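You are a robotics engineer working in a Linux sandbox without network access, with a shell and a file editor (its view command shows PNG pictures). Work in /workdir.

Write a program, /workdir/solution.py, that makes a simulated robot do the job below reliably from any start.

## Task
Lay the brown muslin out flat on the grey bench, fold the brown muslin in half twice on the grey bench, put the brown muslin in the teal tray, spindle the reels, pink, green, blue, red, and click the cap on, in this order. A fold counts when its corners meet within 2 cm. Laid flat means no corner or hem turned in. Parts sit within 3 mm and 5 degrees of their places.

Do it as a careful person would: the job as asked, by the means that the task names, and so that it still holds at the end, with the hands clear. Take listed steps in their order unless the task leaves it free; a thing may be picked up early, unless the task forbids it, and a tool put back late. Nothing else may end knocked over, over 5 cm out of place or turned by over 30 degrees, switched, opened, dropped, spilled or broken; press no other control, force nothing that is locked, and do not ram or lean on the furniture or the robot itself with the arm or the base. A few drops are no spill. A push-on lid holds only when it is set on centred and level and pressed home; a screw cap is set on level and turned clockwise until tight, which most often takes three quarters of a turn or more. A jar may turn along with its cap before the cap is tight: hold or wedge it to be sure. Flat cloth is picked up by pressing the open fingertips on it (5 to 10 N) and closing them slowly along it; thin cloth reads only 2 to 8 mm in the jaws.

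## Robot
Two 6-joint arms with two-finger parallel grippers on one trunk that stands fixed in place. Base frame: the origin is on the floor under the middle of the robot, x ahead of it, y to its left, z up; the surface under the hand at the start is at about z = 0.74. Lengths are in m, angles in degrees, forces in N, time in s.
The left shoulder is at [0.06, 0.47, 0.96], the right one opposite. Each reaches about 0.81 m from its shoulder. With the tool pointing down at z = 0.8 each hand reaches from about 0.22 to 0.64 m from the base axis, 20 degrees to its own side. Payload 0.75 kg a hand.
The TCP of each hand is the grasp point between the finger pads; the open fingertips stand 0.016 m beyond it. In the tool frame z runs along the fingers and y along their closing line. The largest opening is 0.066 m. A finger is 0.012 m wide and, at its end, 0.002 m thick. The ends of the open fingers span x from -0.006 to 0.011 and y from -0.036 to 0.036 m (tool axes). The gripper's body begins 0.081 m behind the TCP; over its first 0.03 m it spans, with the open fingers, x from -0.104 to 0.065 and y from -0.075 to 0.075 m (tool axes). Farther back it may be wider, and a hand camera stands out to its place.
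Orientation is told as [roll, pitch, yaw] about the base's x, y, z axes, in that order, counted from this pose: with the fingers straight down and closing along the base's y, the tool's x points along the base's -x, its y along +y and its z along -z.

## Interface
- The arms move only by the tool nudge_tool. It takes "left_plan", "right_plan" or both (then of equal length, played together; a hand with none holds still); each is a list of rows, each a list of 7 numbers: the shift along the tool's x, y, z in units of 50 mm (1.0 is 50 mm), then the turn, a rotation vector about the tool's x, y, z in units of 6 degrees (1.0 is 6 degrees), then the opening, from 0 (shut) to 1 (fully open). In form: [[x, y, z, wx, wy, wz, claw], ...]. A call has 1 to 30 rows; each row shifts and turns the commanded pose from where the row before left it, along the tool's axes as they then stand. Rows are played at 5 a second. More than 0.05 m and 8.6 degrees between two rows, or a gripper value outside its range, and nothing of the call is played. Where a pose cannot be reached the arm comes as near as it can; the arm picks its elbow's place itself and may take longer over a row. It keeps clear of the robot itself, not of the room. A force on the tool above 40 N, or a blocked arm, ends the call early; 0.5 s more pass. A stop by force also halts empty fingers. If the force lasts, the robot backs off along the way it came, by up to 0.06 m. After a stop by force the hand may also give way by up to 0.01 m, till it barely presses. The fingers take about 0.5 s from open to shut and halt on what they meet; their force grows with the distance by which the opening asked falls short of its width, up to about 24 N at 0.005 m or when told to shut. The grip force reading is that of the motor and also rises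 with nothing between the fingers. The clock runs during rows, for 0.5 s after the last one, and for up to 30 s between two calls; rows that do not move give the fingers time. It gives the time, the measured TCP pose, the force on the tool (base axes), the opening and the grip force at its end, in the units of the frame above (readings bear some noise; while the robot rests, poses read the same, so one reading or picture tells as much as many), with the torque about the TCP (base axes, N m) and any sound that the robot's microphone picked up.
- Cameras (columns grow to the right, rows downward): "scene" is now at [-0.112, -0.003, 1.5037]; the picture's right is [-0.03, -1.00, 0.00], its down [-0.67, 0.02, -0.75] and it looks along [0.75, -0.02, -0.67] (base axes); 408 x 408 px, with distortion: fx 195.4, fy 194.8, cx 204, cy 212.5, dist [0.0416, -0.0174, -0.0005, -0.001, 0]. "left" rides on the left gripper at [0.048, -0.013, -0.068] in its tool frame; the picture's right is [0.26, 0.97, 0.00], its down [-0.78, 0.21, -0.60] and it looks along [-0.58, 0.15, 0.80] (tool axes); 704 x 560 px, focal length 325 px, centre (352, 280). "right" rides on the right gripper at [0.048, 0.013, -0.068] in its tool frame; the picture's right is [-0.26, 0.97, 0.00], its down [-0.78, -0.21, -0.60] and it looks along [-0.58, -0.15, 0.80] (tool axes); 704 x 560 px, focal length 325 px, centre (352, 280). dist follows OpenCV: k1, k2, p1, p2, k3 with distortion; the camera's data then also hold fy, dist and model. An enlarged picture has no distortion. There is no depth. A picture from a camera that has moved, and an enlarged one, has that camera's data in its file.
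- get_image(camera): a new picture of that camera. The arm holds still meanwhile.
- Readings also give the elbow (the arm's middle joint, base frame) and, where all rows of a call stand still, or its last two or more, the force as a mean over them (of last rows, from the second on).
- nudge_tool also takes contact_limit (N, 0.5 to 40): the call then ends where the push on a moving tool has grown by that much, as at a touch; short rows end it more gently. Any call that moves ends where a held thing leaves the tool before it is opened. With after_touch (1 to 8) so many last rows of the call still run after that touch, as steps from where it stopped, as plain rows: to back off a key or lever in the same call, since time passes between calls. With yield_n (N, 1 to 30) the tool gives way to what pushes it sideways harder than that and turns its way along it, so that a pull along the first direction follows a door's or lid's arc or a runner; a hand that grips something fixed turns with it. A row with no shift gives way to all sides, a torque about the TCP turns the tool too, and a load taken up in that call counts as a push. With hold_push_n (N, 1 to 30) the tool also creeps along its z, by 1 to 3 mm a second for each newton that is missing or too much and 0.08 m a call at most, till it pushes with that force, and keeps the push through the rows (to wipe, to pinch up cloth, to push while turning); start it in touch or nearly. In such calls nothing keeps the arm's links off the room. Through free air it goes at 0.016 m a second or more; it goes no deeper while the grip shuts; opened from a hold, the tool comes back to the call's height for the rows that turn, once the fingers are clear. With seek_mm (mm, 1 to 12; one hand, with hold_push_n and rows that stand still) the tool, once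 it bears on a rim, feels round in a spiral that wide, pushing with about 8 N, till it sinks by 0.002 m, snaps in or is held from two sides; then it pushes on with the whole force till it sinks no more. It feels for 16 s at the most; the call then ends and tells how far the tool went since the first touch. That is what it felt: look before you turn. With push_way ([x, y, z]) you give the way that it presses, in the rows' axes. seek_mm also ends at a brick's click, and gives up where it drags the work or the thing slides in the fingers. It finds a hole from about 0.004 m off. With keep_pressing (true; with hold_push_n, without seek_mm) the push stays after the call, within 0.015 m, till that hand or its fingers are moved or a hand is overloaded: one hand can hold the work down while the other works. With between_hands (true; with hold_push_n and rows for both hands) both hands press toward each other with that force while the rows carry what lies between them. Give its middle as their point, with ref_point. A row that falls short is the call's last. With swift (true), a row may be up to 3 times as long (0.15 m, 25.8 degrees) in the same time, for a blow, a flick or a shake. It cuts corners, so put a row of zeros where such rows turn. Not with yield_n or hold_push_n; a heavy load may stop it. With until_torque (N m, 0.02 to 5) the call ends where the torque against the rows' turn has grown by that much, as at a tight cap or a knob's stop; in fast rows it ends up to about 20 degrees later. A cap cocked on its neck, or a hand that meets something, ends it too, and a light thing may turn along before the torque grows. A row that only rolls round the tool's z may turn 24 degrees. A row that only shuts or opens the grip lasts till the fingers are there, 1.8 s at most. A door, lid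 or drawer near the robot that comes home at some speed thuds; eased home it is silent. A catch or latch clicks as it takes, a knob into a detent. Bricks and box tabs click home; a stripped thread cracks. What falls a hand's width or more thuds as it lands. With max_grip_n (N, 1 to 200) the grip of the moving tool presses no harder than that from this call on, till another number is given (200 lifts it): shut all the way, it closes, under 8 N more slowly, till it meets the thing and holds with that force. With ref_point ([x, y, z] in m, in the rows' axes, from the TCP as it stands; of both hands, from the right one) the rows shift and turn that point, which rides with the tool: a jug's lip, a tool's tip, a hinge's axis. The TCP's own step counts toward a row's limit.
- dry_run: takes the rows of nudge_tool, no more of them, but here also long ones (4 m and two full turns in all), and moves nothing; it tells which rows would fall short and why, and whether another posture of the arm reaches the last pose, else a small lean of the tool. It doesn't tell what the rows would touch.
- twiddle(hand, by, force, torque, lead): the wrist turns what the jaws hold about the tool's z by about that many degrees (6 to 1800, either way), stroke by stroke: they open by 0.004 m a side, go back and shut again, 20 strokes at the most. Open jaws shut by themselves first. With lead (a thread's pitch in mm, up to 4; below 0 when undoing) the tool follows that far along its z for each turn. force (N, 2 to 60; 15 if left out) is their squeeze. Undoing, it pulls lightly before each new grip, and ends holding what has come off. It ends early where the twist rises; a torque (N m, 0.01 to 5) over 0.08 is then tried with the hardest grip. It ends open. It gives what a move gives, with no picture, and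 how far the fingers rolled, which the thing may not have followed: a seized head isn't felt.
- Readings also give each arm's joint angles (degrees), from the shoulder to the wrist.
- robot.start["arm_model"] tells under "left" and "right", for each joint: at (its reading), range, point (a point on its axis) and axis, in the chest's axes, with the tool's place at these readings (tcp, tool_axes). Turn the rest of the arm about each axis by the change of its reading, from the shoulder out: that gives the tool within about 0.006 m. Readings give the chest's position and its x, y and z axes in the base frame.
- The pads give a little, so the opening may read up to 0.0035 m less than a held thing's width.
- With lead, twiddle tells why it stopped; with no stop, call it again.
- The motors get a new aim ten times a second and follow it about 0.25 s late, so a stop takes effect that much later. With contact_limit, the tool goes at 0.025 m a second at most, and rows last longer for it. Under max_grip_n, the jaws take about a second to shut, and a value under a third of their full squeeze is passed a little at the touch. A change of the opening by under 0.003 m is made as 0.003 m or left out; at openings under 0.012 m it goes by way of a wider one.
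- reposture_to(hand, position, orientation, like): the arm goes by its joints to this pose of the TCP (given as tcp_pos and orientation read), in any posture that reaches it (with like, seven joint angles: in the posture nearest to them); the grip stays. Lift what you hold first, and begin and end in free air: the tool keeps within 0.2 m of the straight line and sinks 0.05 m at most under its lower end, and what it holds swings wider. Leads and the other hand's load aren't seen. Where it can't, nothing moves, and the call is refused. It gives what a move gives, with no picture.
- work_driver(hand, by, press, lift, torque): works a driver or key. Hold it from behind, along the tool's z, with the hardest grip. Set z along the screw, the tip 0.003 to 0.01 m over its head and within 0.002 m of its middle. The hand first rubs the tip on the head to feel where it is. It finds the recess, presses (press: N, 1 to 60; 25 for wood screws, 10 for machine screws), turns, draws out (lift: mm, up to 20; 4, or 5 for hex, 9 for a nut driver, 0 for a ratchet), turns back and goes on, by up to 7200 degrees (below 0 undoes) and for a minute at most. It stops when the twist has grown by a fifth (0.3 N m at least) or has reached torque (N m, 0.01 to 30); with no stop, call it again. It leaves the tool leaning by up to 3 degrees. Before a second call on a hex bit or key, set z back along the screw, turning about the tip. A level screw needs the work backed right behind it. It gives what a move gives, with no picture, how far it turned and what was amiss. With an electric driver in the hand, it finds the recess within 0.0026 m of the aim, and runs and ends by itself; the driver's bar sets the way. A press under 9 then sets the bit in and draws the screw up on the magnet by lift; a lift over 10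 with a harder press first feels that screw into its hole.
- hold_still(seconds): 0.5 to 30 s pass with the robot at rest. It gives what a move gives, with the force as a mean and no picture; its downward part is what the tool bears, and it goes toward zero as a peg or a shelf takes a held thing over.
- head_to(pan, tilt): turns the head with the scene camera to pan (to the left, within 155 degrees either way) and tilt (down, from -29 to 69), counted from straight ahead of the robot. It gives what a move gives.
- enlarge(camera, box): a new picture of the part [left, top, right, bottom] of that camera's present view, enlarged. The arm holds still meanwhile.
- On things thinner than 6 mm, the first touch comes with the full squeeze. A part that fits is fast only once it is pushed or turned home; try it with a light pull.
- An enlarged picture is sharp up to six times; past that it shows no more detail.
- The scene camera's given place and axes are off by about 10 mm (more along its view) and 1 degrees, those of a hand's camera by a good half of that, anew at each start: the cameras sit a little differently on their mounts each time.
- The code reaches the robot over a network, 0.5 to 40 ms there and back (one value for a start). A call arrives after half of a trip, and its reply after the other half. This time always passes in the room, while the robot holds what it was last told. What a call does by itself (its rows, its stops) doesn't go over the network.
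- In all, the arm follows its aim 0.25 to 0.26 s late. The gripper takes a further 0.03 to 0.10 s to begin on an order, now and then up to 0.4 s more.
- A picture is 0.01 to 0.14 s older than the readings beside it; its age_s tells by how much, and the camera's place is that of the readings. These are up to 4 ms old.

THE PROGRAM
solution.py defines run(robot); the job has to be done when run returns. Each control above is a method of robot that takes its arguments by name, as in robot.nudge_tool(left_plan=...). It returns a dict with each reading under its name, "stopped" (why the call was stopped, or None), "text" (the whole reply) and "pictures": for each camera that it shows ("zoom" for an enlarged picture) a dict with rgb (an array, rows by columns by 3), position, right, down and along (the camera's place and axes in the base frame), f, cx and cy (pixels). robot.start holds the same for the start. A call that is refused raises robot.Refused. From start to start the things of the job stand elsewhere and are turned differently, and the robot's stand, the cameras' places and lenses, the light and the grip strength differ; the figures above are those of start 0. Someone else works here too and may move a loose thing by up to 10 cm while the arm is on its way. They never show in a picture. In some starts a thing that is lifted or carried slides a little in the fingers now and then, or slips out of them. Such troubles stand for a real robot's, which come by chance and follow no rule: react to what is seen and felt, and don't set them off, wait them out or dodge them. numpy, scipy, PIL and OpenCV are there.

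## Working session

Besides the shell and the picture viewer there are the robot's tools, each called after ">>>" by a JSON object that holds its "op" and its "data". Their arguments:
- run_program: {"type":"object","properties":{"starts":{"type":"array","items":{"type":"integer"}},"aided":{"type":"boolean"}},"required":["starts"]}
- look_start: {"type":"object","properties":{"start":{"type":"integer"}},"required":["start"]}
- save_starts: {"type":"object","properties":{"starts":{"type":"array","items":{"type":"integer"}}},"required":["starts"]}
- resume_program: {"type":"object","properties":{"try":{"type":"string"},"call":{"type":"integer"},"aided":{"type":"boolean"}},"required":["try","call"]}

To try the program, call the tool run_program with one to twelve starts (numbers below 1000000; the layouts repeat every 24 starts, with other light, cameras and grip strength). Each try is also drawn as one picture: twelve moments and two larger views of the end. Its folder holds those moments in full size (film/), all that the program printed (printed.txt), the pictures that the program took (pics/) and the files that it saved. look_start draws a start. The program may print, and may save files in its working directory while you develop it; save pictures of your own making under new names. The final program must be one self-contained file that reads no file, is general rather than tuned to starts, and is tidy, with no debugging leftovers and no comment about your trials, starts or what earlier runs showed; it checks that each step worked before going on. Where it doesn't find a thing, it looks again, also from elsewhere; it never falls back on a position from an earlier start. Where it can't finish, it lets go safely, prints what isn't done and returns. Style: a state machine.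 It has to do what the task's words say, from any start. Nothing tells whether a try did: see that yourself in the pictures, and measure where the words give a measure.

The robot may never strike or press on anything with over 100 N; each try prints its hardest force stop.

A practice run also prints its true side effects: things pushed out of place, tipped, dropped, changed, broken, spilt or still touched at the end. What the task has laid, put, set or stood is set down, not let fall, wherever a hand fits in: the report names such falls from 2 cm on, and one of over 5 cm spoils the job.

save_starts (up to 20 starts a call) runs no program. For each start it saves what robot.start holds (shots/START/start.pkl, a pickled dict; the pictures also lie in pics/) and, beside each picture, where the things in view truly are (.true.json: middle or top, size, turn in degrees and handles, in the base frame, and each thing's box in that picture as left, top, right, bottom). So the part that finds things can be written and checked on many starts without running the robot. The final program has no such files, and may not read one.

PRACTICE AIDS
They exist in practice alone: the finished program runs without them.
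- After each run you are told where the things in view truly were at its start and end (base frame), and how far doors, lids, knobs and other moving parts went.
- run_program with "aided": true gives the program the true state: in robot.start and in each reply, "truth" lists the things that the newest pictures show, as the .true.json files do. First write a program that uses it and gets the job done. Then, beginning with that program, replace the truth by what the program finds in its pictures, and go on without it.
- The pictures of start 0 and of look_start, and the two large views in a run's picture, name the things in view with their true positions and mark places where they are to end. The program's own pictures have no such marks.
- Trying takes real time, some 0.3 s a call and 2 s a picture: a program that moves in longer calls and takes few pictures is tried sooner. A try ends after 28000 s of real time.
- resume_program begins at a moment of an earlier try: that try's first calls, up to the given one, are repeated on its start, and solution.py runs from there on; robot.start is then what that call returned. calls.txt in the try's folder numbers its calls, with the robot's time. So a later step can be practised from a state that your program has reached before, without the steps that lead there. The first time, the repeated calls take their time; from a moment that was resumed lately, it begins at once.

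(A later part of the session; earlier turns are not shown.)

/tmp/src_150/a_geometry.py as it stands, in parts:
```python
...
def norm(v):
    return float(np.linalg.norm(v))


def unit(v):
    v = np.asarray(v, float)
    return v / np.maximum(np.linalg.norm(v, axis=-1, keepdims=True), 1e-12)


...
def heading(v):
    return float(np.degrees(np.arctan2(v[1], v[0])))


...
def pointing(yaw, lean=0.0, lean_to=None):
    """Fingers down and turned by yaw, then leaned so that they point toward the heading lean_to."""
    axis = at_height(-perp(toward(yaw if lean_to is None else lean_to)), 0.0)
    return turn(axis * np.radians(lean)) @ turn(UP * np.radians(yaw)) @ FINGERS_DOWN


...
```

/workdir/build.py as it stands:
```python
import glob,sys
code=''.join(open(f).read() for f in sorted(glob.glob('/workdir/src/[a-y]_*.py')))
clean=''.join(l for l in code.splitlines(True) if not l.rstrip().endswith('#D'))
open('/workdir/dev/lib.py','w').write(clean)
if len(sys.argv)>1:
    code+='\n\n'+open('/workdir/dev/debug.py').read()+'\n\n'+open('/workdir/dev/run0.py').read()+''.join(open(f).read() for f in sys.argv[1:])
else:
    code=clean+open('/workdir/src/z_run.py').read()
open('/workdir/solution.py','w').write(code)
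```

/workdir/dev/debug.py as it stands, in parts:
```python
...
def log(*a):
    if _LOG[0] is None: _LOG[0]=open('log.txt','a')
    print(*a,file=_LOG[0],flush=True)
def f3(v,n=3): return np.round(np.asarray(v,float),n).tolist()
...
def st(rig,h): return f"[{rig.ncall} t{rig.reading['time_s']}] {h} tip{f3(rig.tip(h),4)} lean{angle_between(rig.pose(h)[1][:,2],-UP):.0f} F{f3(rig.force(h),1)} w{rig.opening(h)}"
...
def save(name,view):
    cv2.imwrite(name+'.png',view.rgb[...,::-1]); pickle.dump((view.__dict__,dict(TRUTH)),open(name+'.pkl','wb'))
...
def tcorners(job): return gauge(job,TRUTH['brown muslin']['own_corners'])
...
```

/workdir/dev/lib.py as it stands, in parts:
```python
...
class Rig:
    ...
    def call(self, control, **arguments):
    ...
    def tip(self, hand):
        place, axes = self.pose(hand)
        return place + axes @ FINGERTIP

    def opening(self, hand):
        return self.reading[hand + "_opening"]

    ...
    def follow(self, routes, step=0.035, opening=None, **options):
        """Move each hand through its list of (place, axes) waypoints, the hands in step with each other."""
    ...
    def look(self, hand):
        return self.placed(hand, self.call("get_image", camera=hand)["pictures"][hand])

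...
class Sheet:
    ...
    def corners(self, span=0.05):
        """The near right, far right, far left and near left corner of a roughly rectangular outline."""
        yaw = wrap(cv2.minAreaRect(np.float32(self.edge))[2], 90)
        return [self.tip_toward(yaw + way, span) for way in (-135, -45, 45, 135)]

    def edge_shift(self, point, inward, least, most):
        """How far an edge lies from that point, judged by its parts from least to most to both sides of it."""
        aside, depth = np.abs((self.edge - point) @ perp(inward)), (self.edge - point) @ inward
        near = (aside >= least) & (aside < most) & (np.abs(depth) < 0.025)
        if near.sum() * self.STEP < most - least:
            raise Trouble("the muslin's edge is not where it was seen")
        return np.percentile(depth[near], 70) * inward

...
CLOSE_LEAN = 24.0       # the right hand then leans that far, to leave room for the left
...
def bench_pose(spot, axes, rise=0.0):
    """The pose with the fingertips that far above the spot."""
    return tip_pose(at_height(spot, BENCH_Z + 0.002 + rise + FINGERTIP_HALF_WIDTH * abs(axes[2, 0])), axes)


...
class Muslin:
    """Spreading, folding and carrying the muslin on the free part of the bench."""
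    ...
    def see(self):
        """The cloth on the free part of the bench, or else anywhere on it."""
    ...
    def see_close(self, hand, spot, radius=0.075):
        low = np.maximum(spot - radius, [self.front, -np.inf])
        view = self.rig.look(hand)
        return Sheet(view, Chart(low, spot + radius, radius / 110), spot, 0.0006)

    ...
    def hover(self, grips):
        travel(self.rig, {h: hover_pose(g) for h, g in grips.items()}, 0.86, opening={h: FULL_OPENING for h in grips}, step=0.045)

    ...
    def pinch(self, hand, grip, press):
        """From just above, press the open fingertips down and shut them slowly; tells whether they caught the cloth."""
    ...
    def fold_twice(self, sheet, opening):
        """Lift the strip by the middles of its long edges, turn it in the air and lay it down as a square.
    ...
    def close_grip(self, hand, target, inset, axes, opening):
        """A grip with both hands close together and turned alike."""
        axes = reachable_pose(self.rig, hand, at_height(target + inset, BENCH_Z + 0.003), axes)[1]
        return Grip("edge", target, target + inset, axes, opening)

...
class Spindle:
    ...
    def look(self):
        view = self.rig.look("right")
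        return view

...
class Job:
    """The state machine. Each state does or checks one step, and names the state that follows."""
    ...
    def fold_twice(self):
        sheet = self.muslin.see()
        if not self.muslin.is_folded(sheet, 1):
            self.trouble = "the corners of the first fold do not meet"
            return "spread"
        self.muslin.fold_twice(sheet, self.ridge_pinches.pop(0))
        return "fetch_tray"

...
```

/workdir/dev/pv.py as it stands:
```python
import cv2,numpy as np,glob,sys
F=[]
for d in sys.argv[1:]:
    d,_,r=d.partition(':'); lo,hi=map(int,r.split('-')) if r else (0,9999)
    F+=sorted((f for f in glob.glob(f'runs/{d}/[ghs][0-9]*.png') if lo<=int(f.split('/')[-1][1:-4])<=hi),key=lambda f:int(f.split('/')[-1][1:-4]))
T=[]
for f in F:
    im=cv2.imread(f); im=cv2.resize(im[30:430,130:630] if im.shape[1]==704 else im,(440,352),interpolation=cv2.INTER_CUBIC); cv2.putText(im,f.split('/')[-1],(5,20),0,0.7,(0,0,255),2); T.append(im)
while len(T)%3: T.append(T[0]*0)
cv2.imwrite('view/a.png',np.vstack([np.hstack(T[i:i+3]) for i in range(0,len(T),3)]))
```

View /workdir/view/a.png

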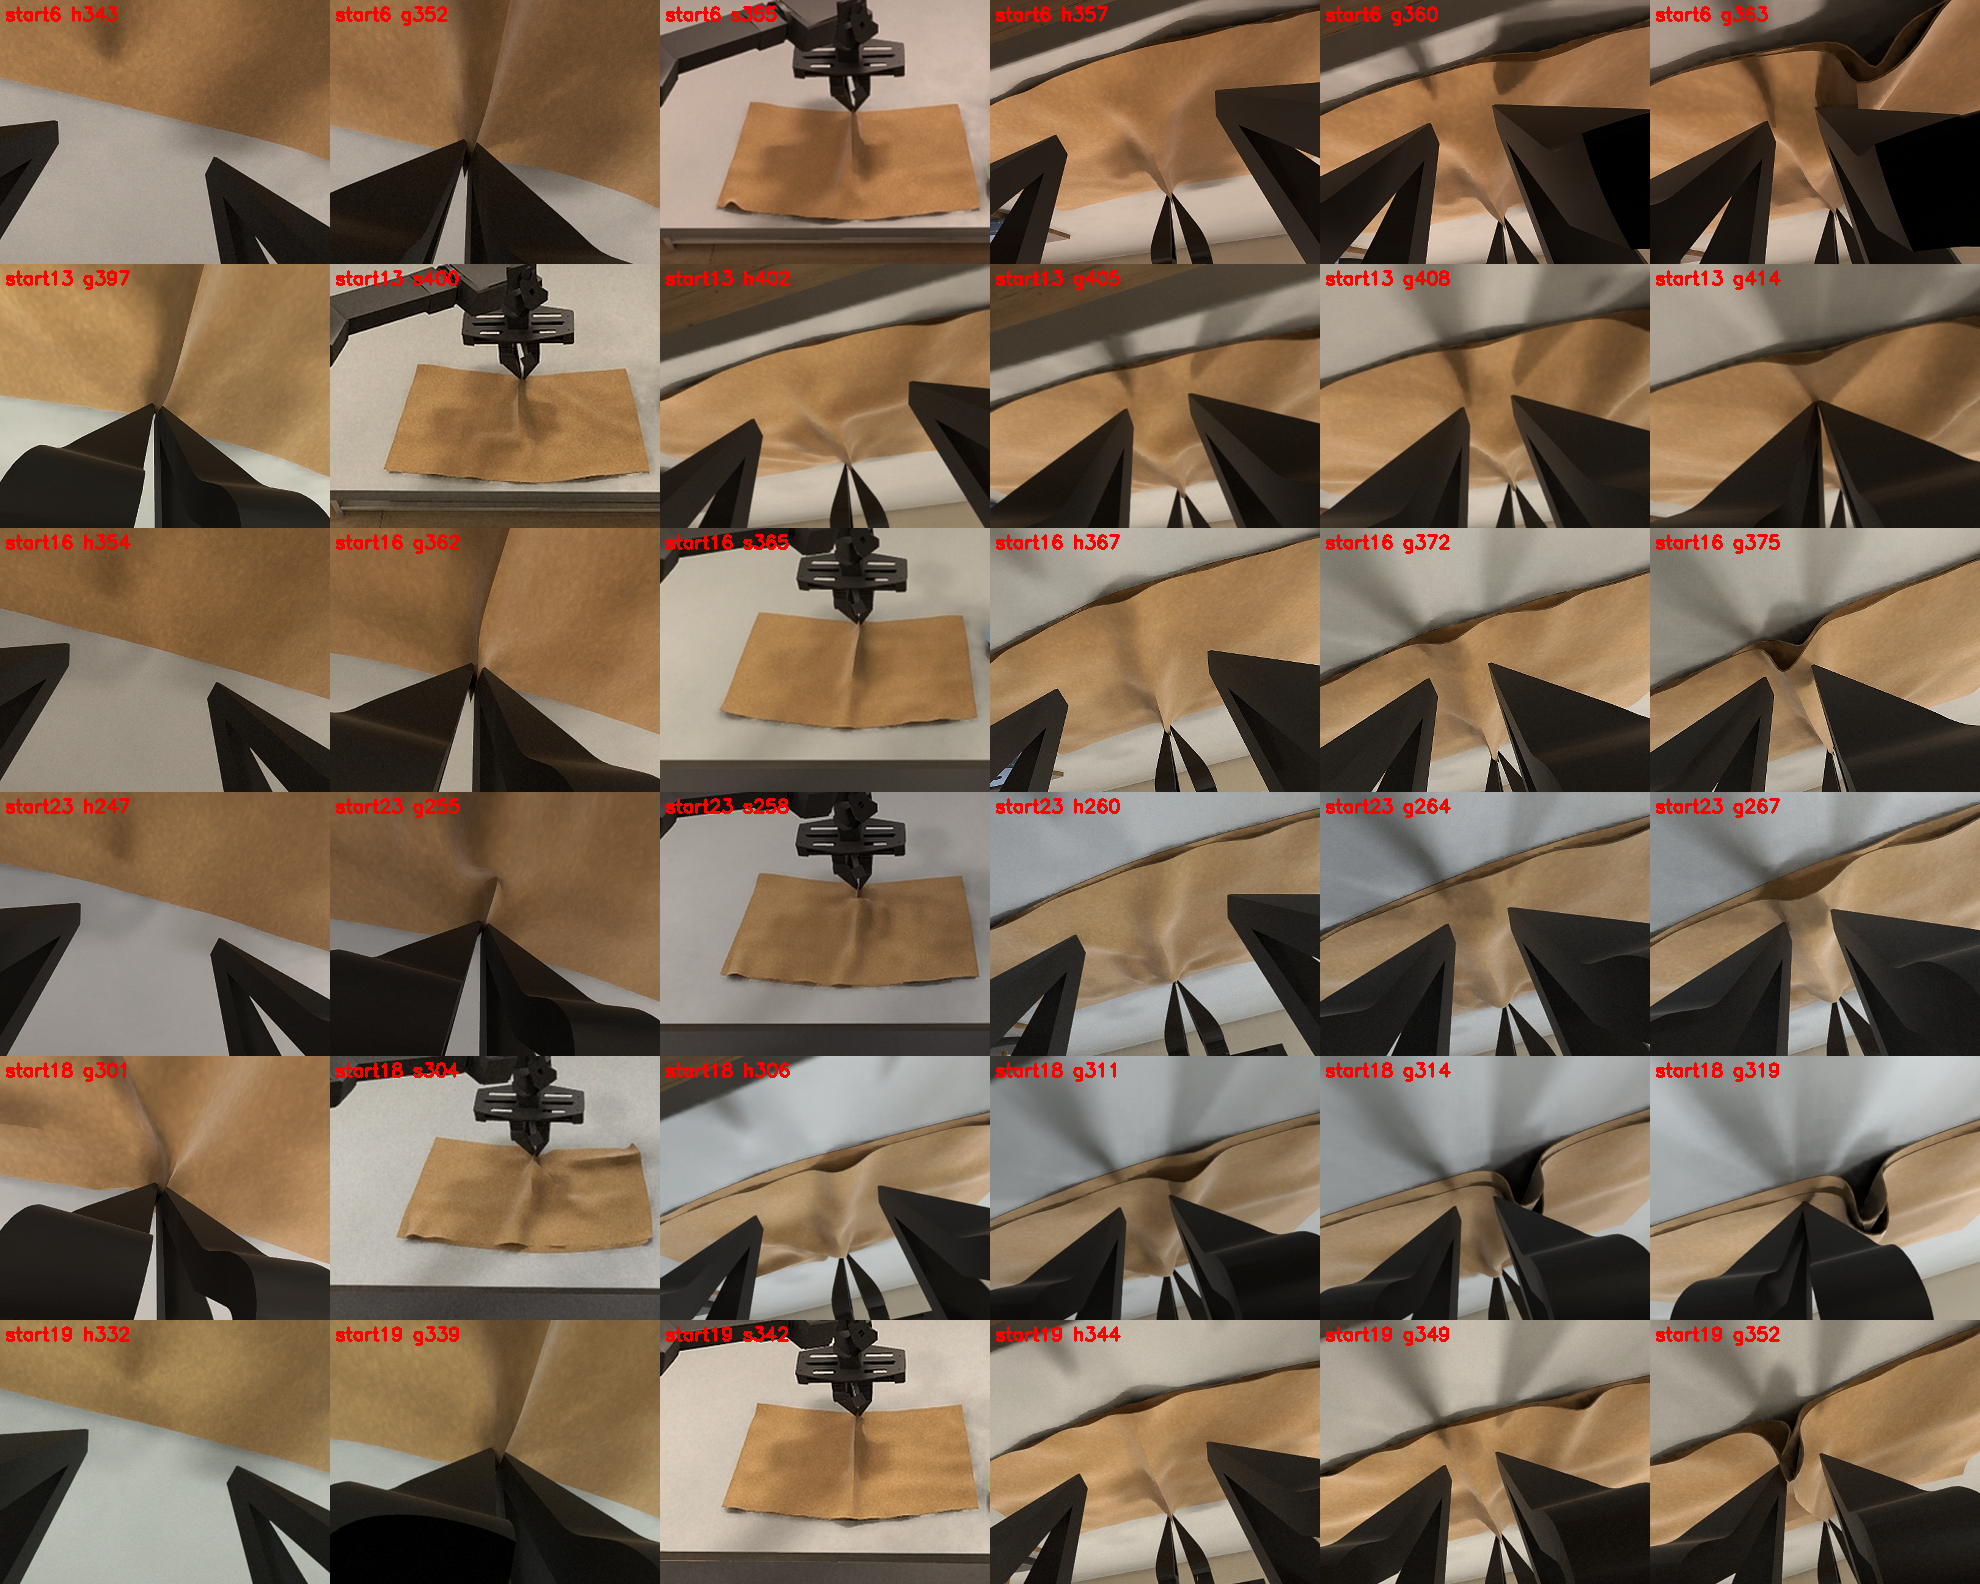

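```bash
cd /workdir; grep -n "FINGERTIP" src/a_geometry.py | head -5; cat > dev/t54.py <<'EOF'
def STOP(job,t): return job.state!='fold_twice' or t>5
def _pop():
    L=open('/workdir/dev/queue.txt').read().splitlines(); open('/workdir/dev/queue.txt','w').write('\n'.join(L[1:])); return eval('dict('+L[0]+')')
def pk(rig,tag):
    save(f'g{rig.ncall:03d}', rig.look("right")); rig.call('get_image',camera='scene'); c=tcorners(rig); t=rig.tip('right')
    log('>>',tag,[round(1000*norm((p-t)[:2])) for p in c],f3((c[:,1]-t[1])*1000,0),'w',rig.opening('left'),st(rig,'right'))
def f2(self,sheet,o=None):
    V=_pop(); log(V); rig=self.rig; self.square_middle=min(self.right+0.088,0.03)
    near_right, far_right, far_left, near_left = (tip.corner for tip in sheet.corners())
    crease, hems = (far_left + far_right) / 2, (near_left + near_right) / 2
    along = unit(crease - hems)
    right = self.close_grip("right", hems, V['inset'] * along, pointing(heading(along), CLOSE_LEAN), V['w'])
    self.hover({"right": right})
    spot = right.spot + self.see_close("right", right.spot).edge_shift(hems, along, 0.0, 0.03)
    self.pinch('right',right._replace(spot=spot),V.get('press',4.0)); pk(rig,'shut')
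    rig.follow({"right":[bench_pose(spot, right.axes, 0.04)]},step=0.02); pk(rig,'up')
Muslin.fold_twice=f2
def ft(self):
    self.muslin.fold_twice(self.muslin.see()); return 'fetch_tray'
Job.fold_twice=ft
EOF
cat > dev/queue.txt <<'EOF'
w=0.042,inset=0.009
EOF
python build.py dev/t54.py
```

```text
24:FINGERTIP = np.array([0.0034, 0.0, 0.015])      # middle of the fingers' end, tool frame
25:FINGERTIP_HALF_WIDTH = 0.005
238:        return self.turned((place, axes), np.cross(ways, place + axes @ FINGERTIP - points) @ force / self.JOINT_STIFFNESS)
259:        place = tip - axes @ FINGERTIP
282:    return np.asarray(tip, float) - axes @ FINGERTIP, axes
```

>>> {"op": "resume_program", "data": {"try": "146_start12", "call": 341, "aided": true}}

```text
start 12: the program ran to its end; ended at 561 s after 18 calls; force stops 0; side effects: ck tray was pushed out of place; ck muslin is still touched; picture: runs/156_start12/film.png
truly, at the start (base frame, m): brown muslin middle [0.494, 0.033, 0.765], its own corners [[0.455, 0.028, 0.743], [0.511, -0.055, 0.751], [0.499, 0.109, 0.772], [0.479, 0.162, 0.741]], 17% lying open; grey bench top [0.63, 0.085, 0.74], turned -90.0 degrees; tray top [0.469, 0.299, 0.745], turned -88.0 degrees; pink lace reel middle [0.295, -0.105, 0.756], turned 167.0 degrees; green lace reel middle [0.37, -0.334, 0.756], turned 179.0 degrees; blue lace reel middle [0.344, -0.193, 0.76], turned -66.0 degrees; red lace reel middle [0.32, -0.268, 0.76], turned -90.0 degrees; wooden end cap middle [0.37, -0.09, 0.749], turned -159.0 degrees; small project board middle [0.42, -0.22, 0.744], turned -90.0 degrees; reel spindle middle [0.51, -0.195, 0.805], turned -90.0 degrees; teal tray middle [0.469, 0.299, 0.755], turned -88.0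 degrees
truly, at the end (base frame, m): brown muslin middle [0.36, 0.107, 0.747], its own corners [[0.276, -0.06, 0.747], [0.272, -0.043, 0.742], [0.265, 0.254, 0.744], [0.283, 0.28, 0.741]], 49% lying open; grey bench top [0.63, 0.085, 0.74], turned -90.0 degrees; tray top [0.367, 0.623, 0.745], turned -90.0 degrees; pink lace reel middle [0.295, -0.105, 0.756], turned 167.0 degrees; blue lace reel middle [0.344, -0.193, 0.76], turned -66.0 degrees; red lace reel middle [0.32, -0.268, 0.76], turned -90.0 degrees; wooden end cap middle [0.37, -0.09, 0.749], turned -159.0 degrees; teal tray middle [0.367, 0.623, 0.755], turned -90.0 degrees; small project board middle [0.42, -0.22, 0.744], turned -90.0 degrees; reel spindle middle [0.51, -0.195, 0.805], turned -90.0 degrees; yellow t-shirt middle [0.593, 0.6, 0.772], its own corners (two of the hem, then the upper outer ends) [[0.514, 0.595, 0.741], [0.586, 0.603, 0.741], [0.642, 0.501, 0.741], [0.538, 0.676, 0.741]], the middle of its top edge [0.677, 0.577, 0.745], 20% lying open
```

```bash
cd /workdir; grep -hE "^>>|^\{|TROUBLE|pressed|Error" runs/156_*/log.txt | cut -c1-200;  python dev/pv.py 156_start12:343-400
```

```text
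{'w': 0.042, 'inset': 0.009}
  pressed edge [0.285, 0.105] yaw 1 [351 t553.3] right tip[0.2854, 0.1031, 0.7471] lean25 F[-0.4, -1.1, 8.7] w0.0413
>> shut [164, 160, 159, 179] [-163.0, -159.0, 158.0, 179.0] w 0.0298 [356 t559.5] right tip[0.2889, 0.1013, 0.7645] lean25 F[1.5, 8.6, -2.2] w0.0018
>> up [166, 149, 150, 175] [-166.0, -149.0, 149.0, 174.0] w 0.0298 [359 t560.8] right tip[0.2864, 0.1045, 0.7898] lean25 F[0.5, 1.7, -2.8] w0.0018
```

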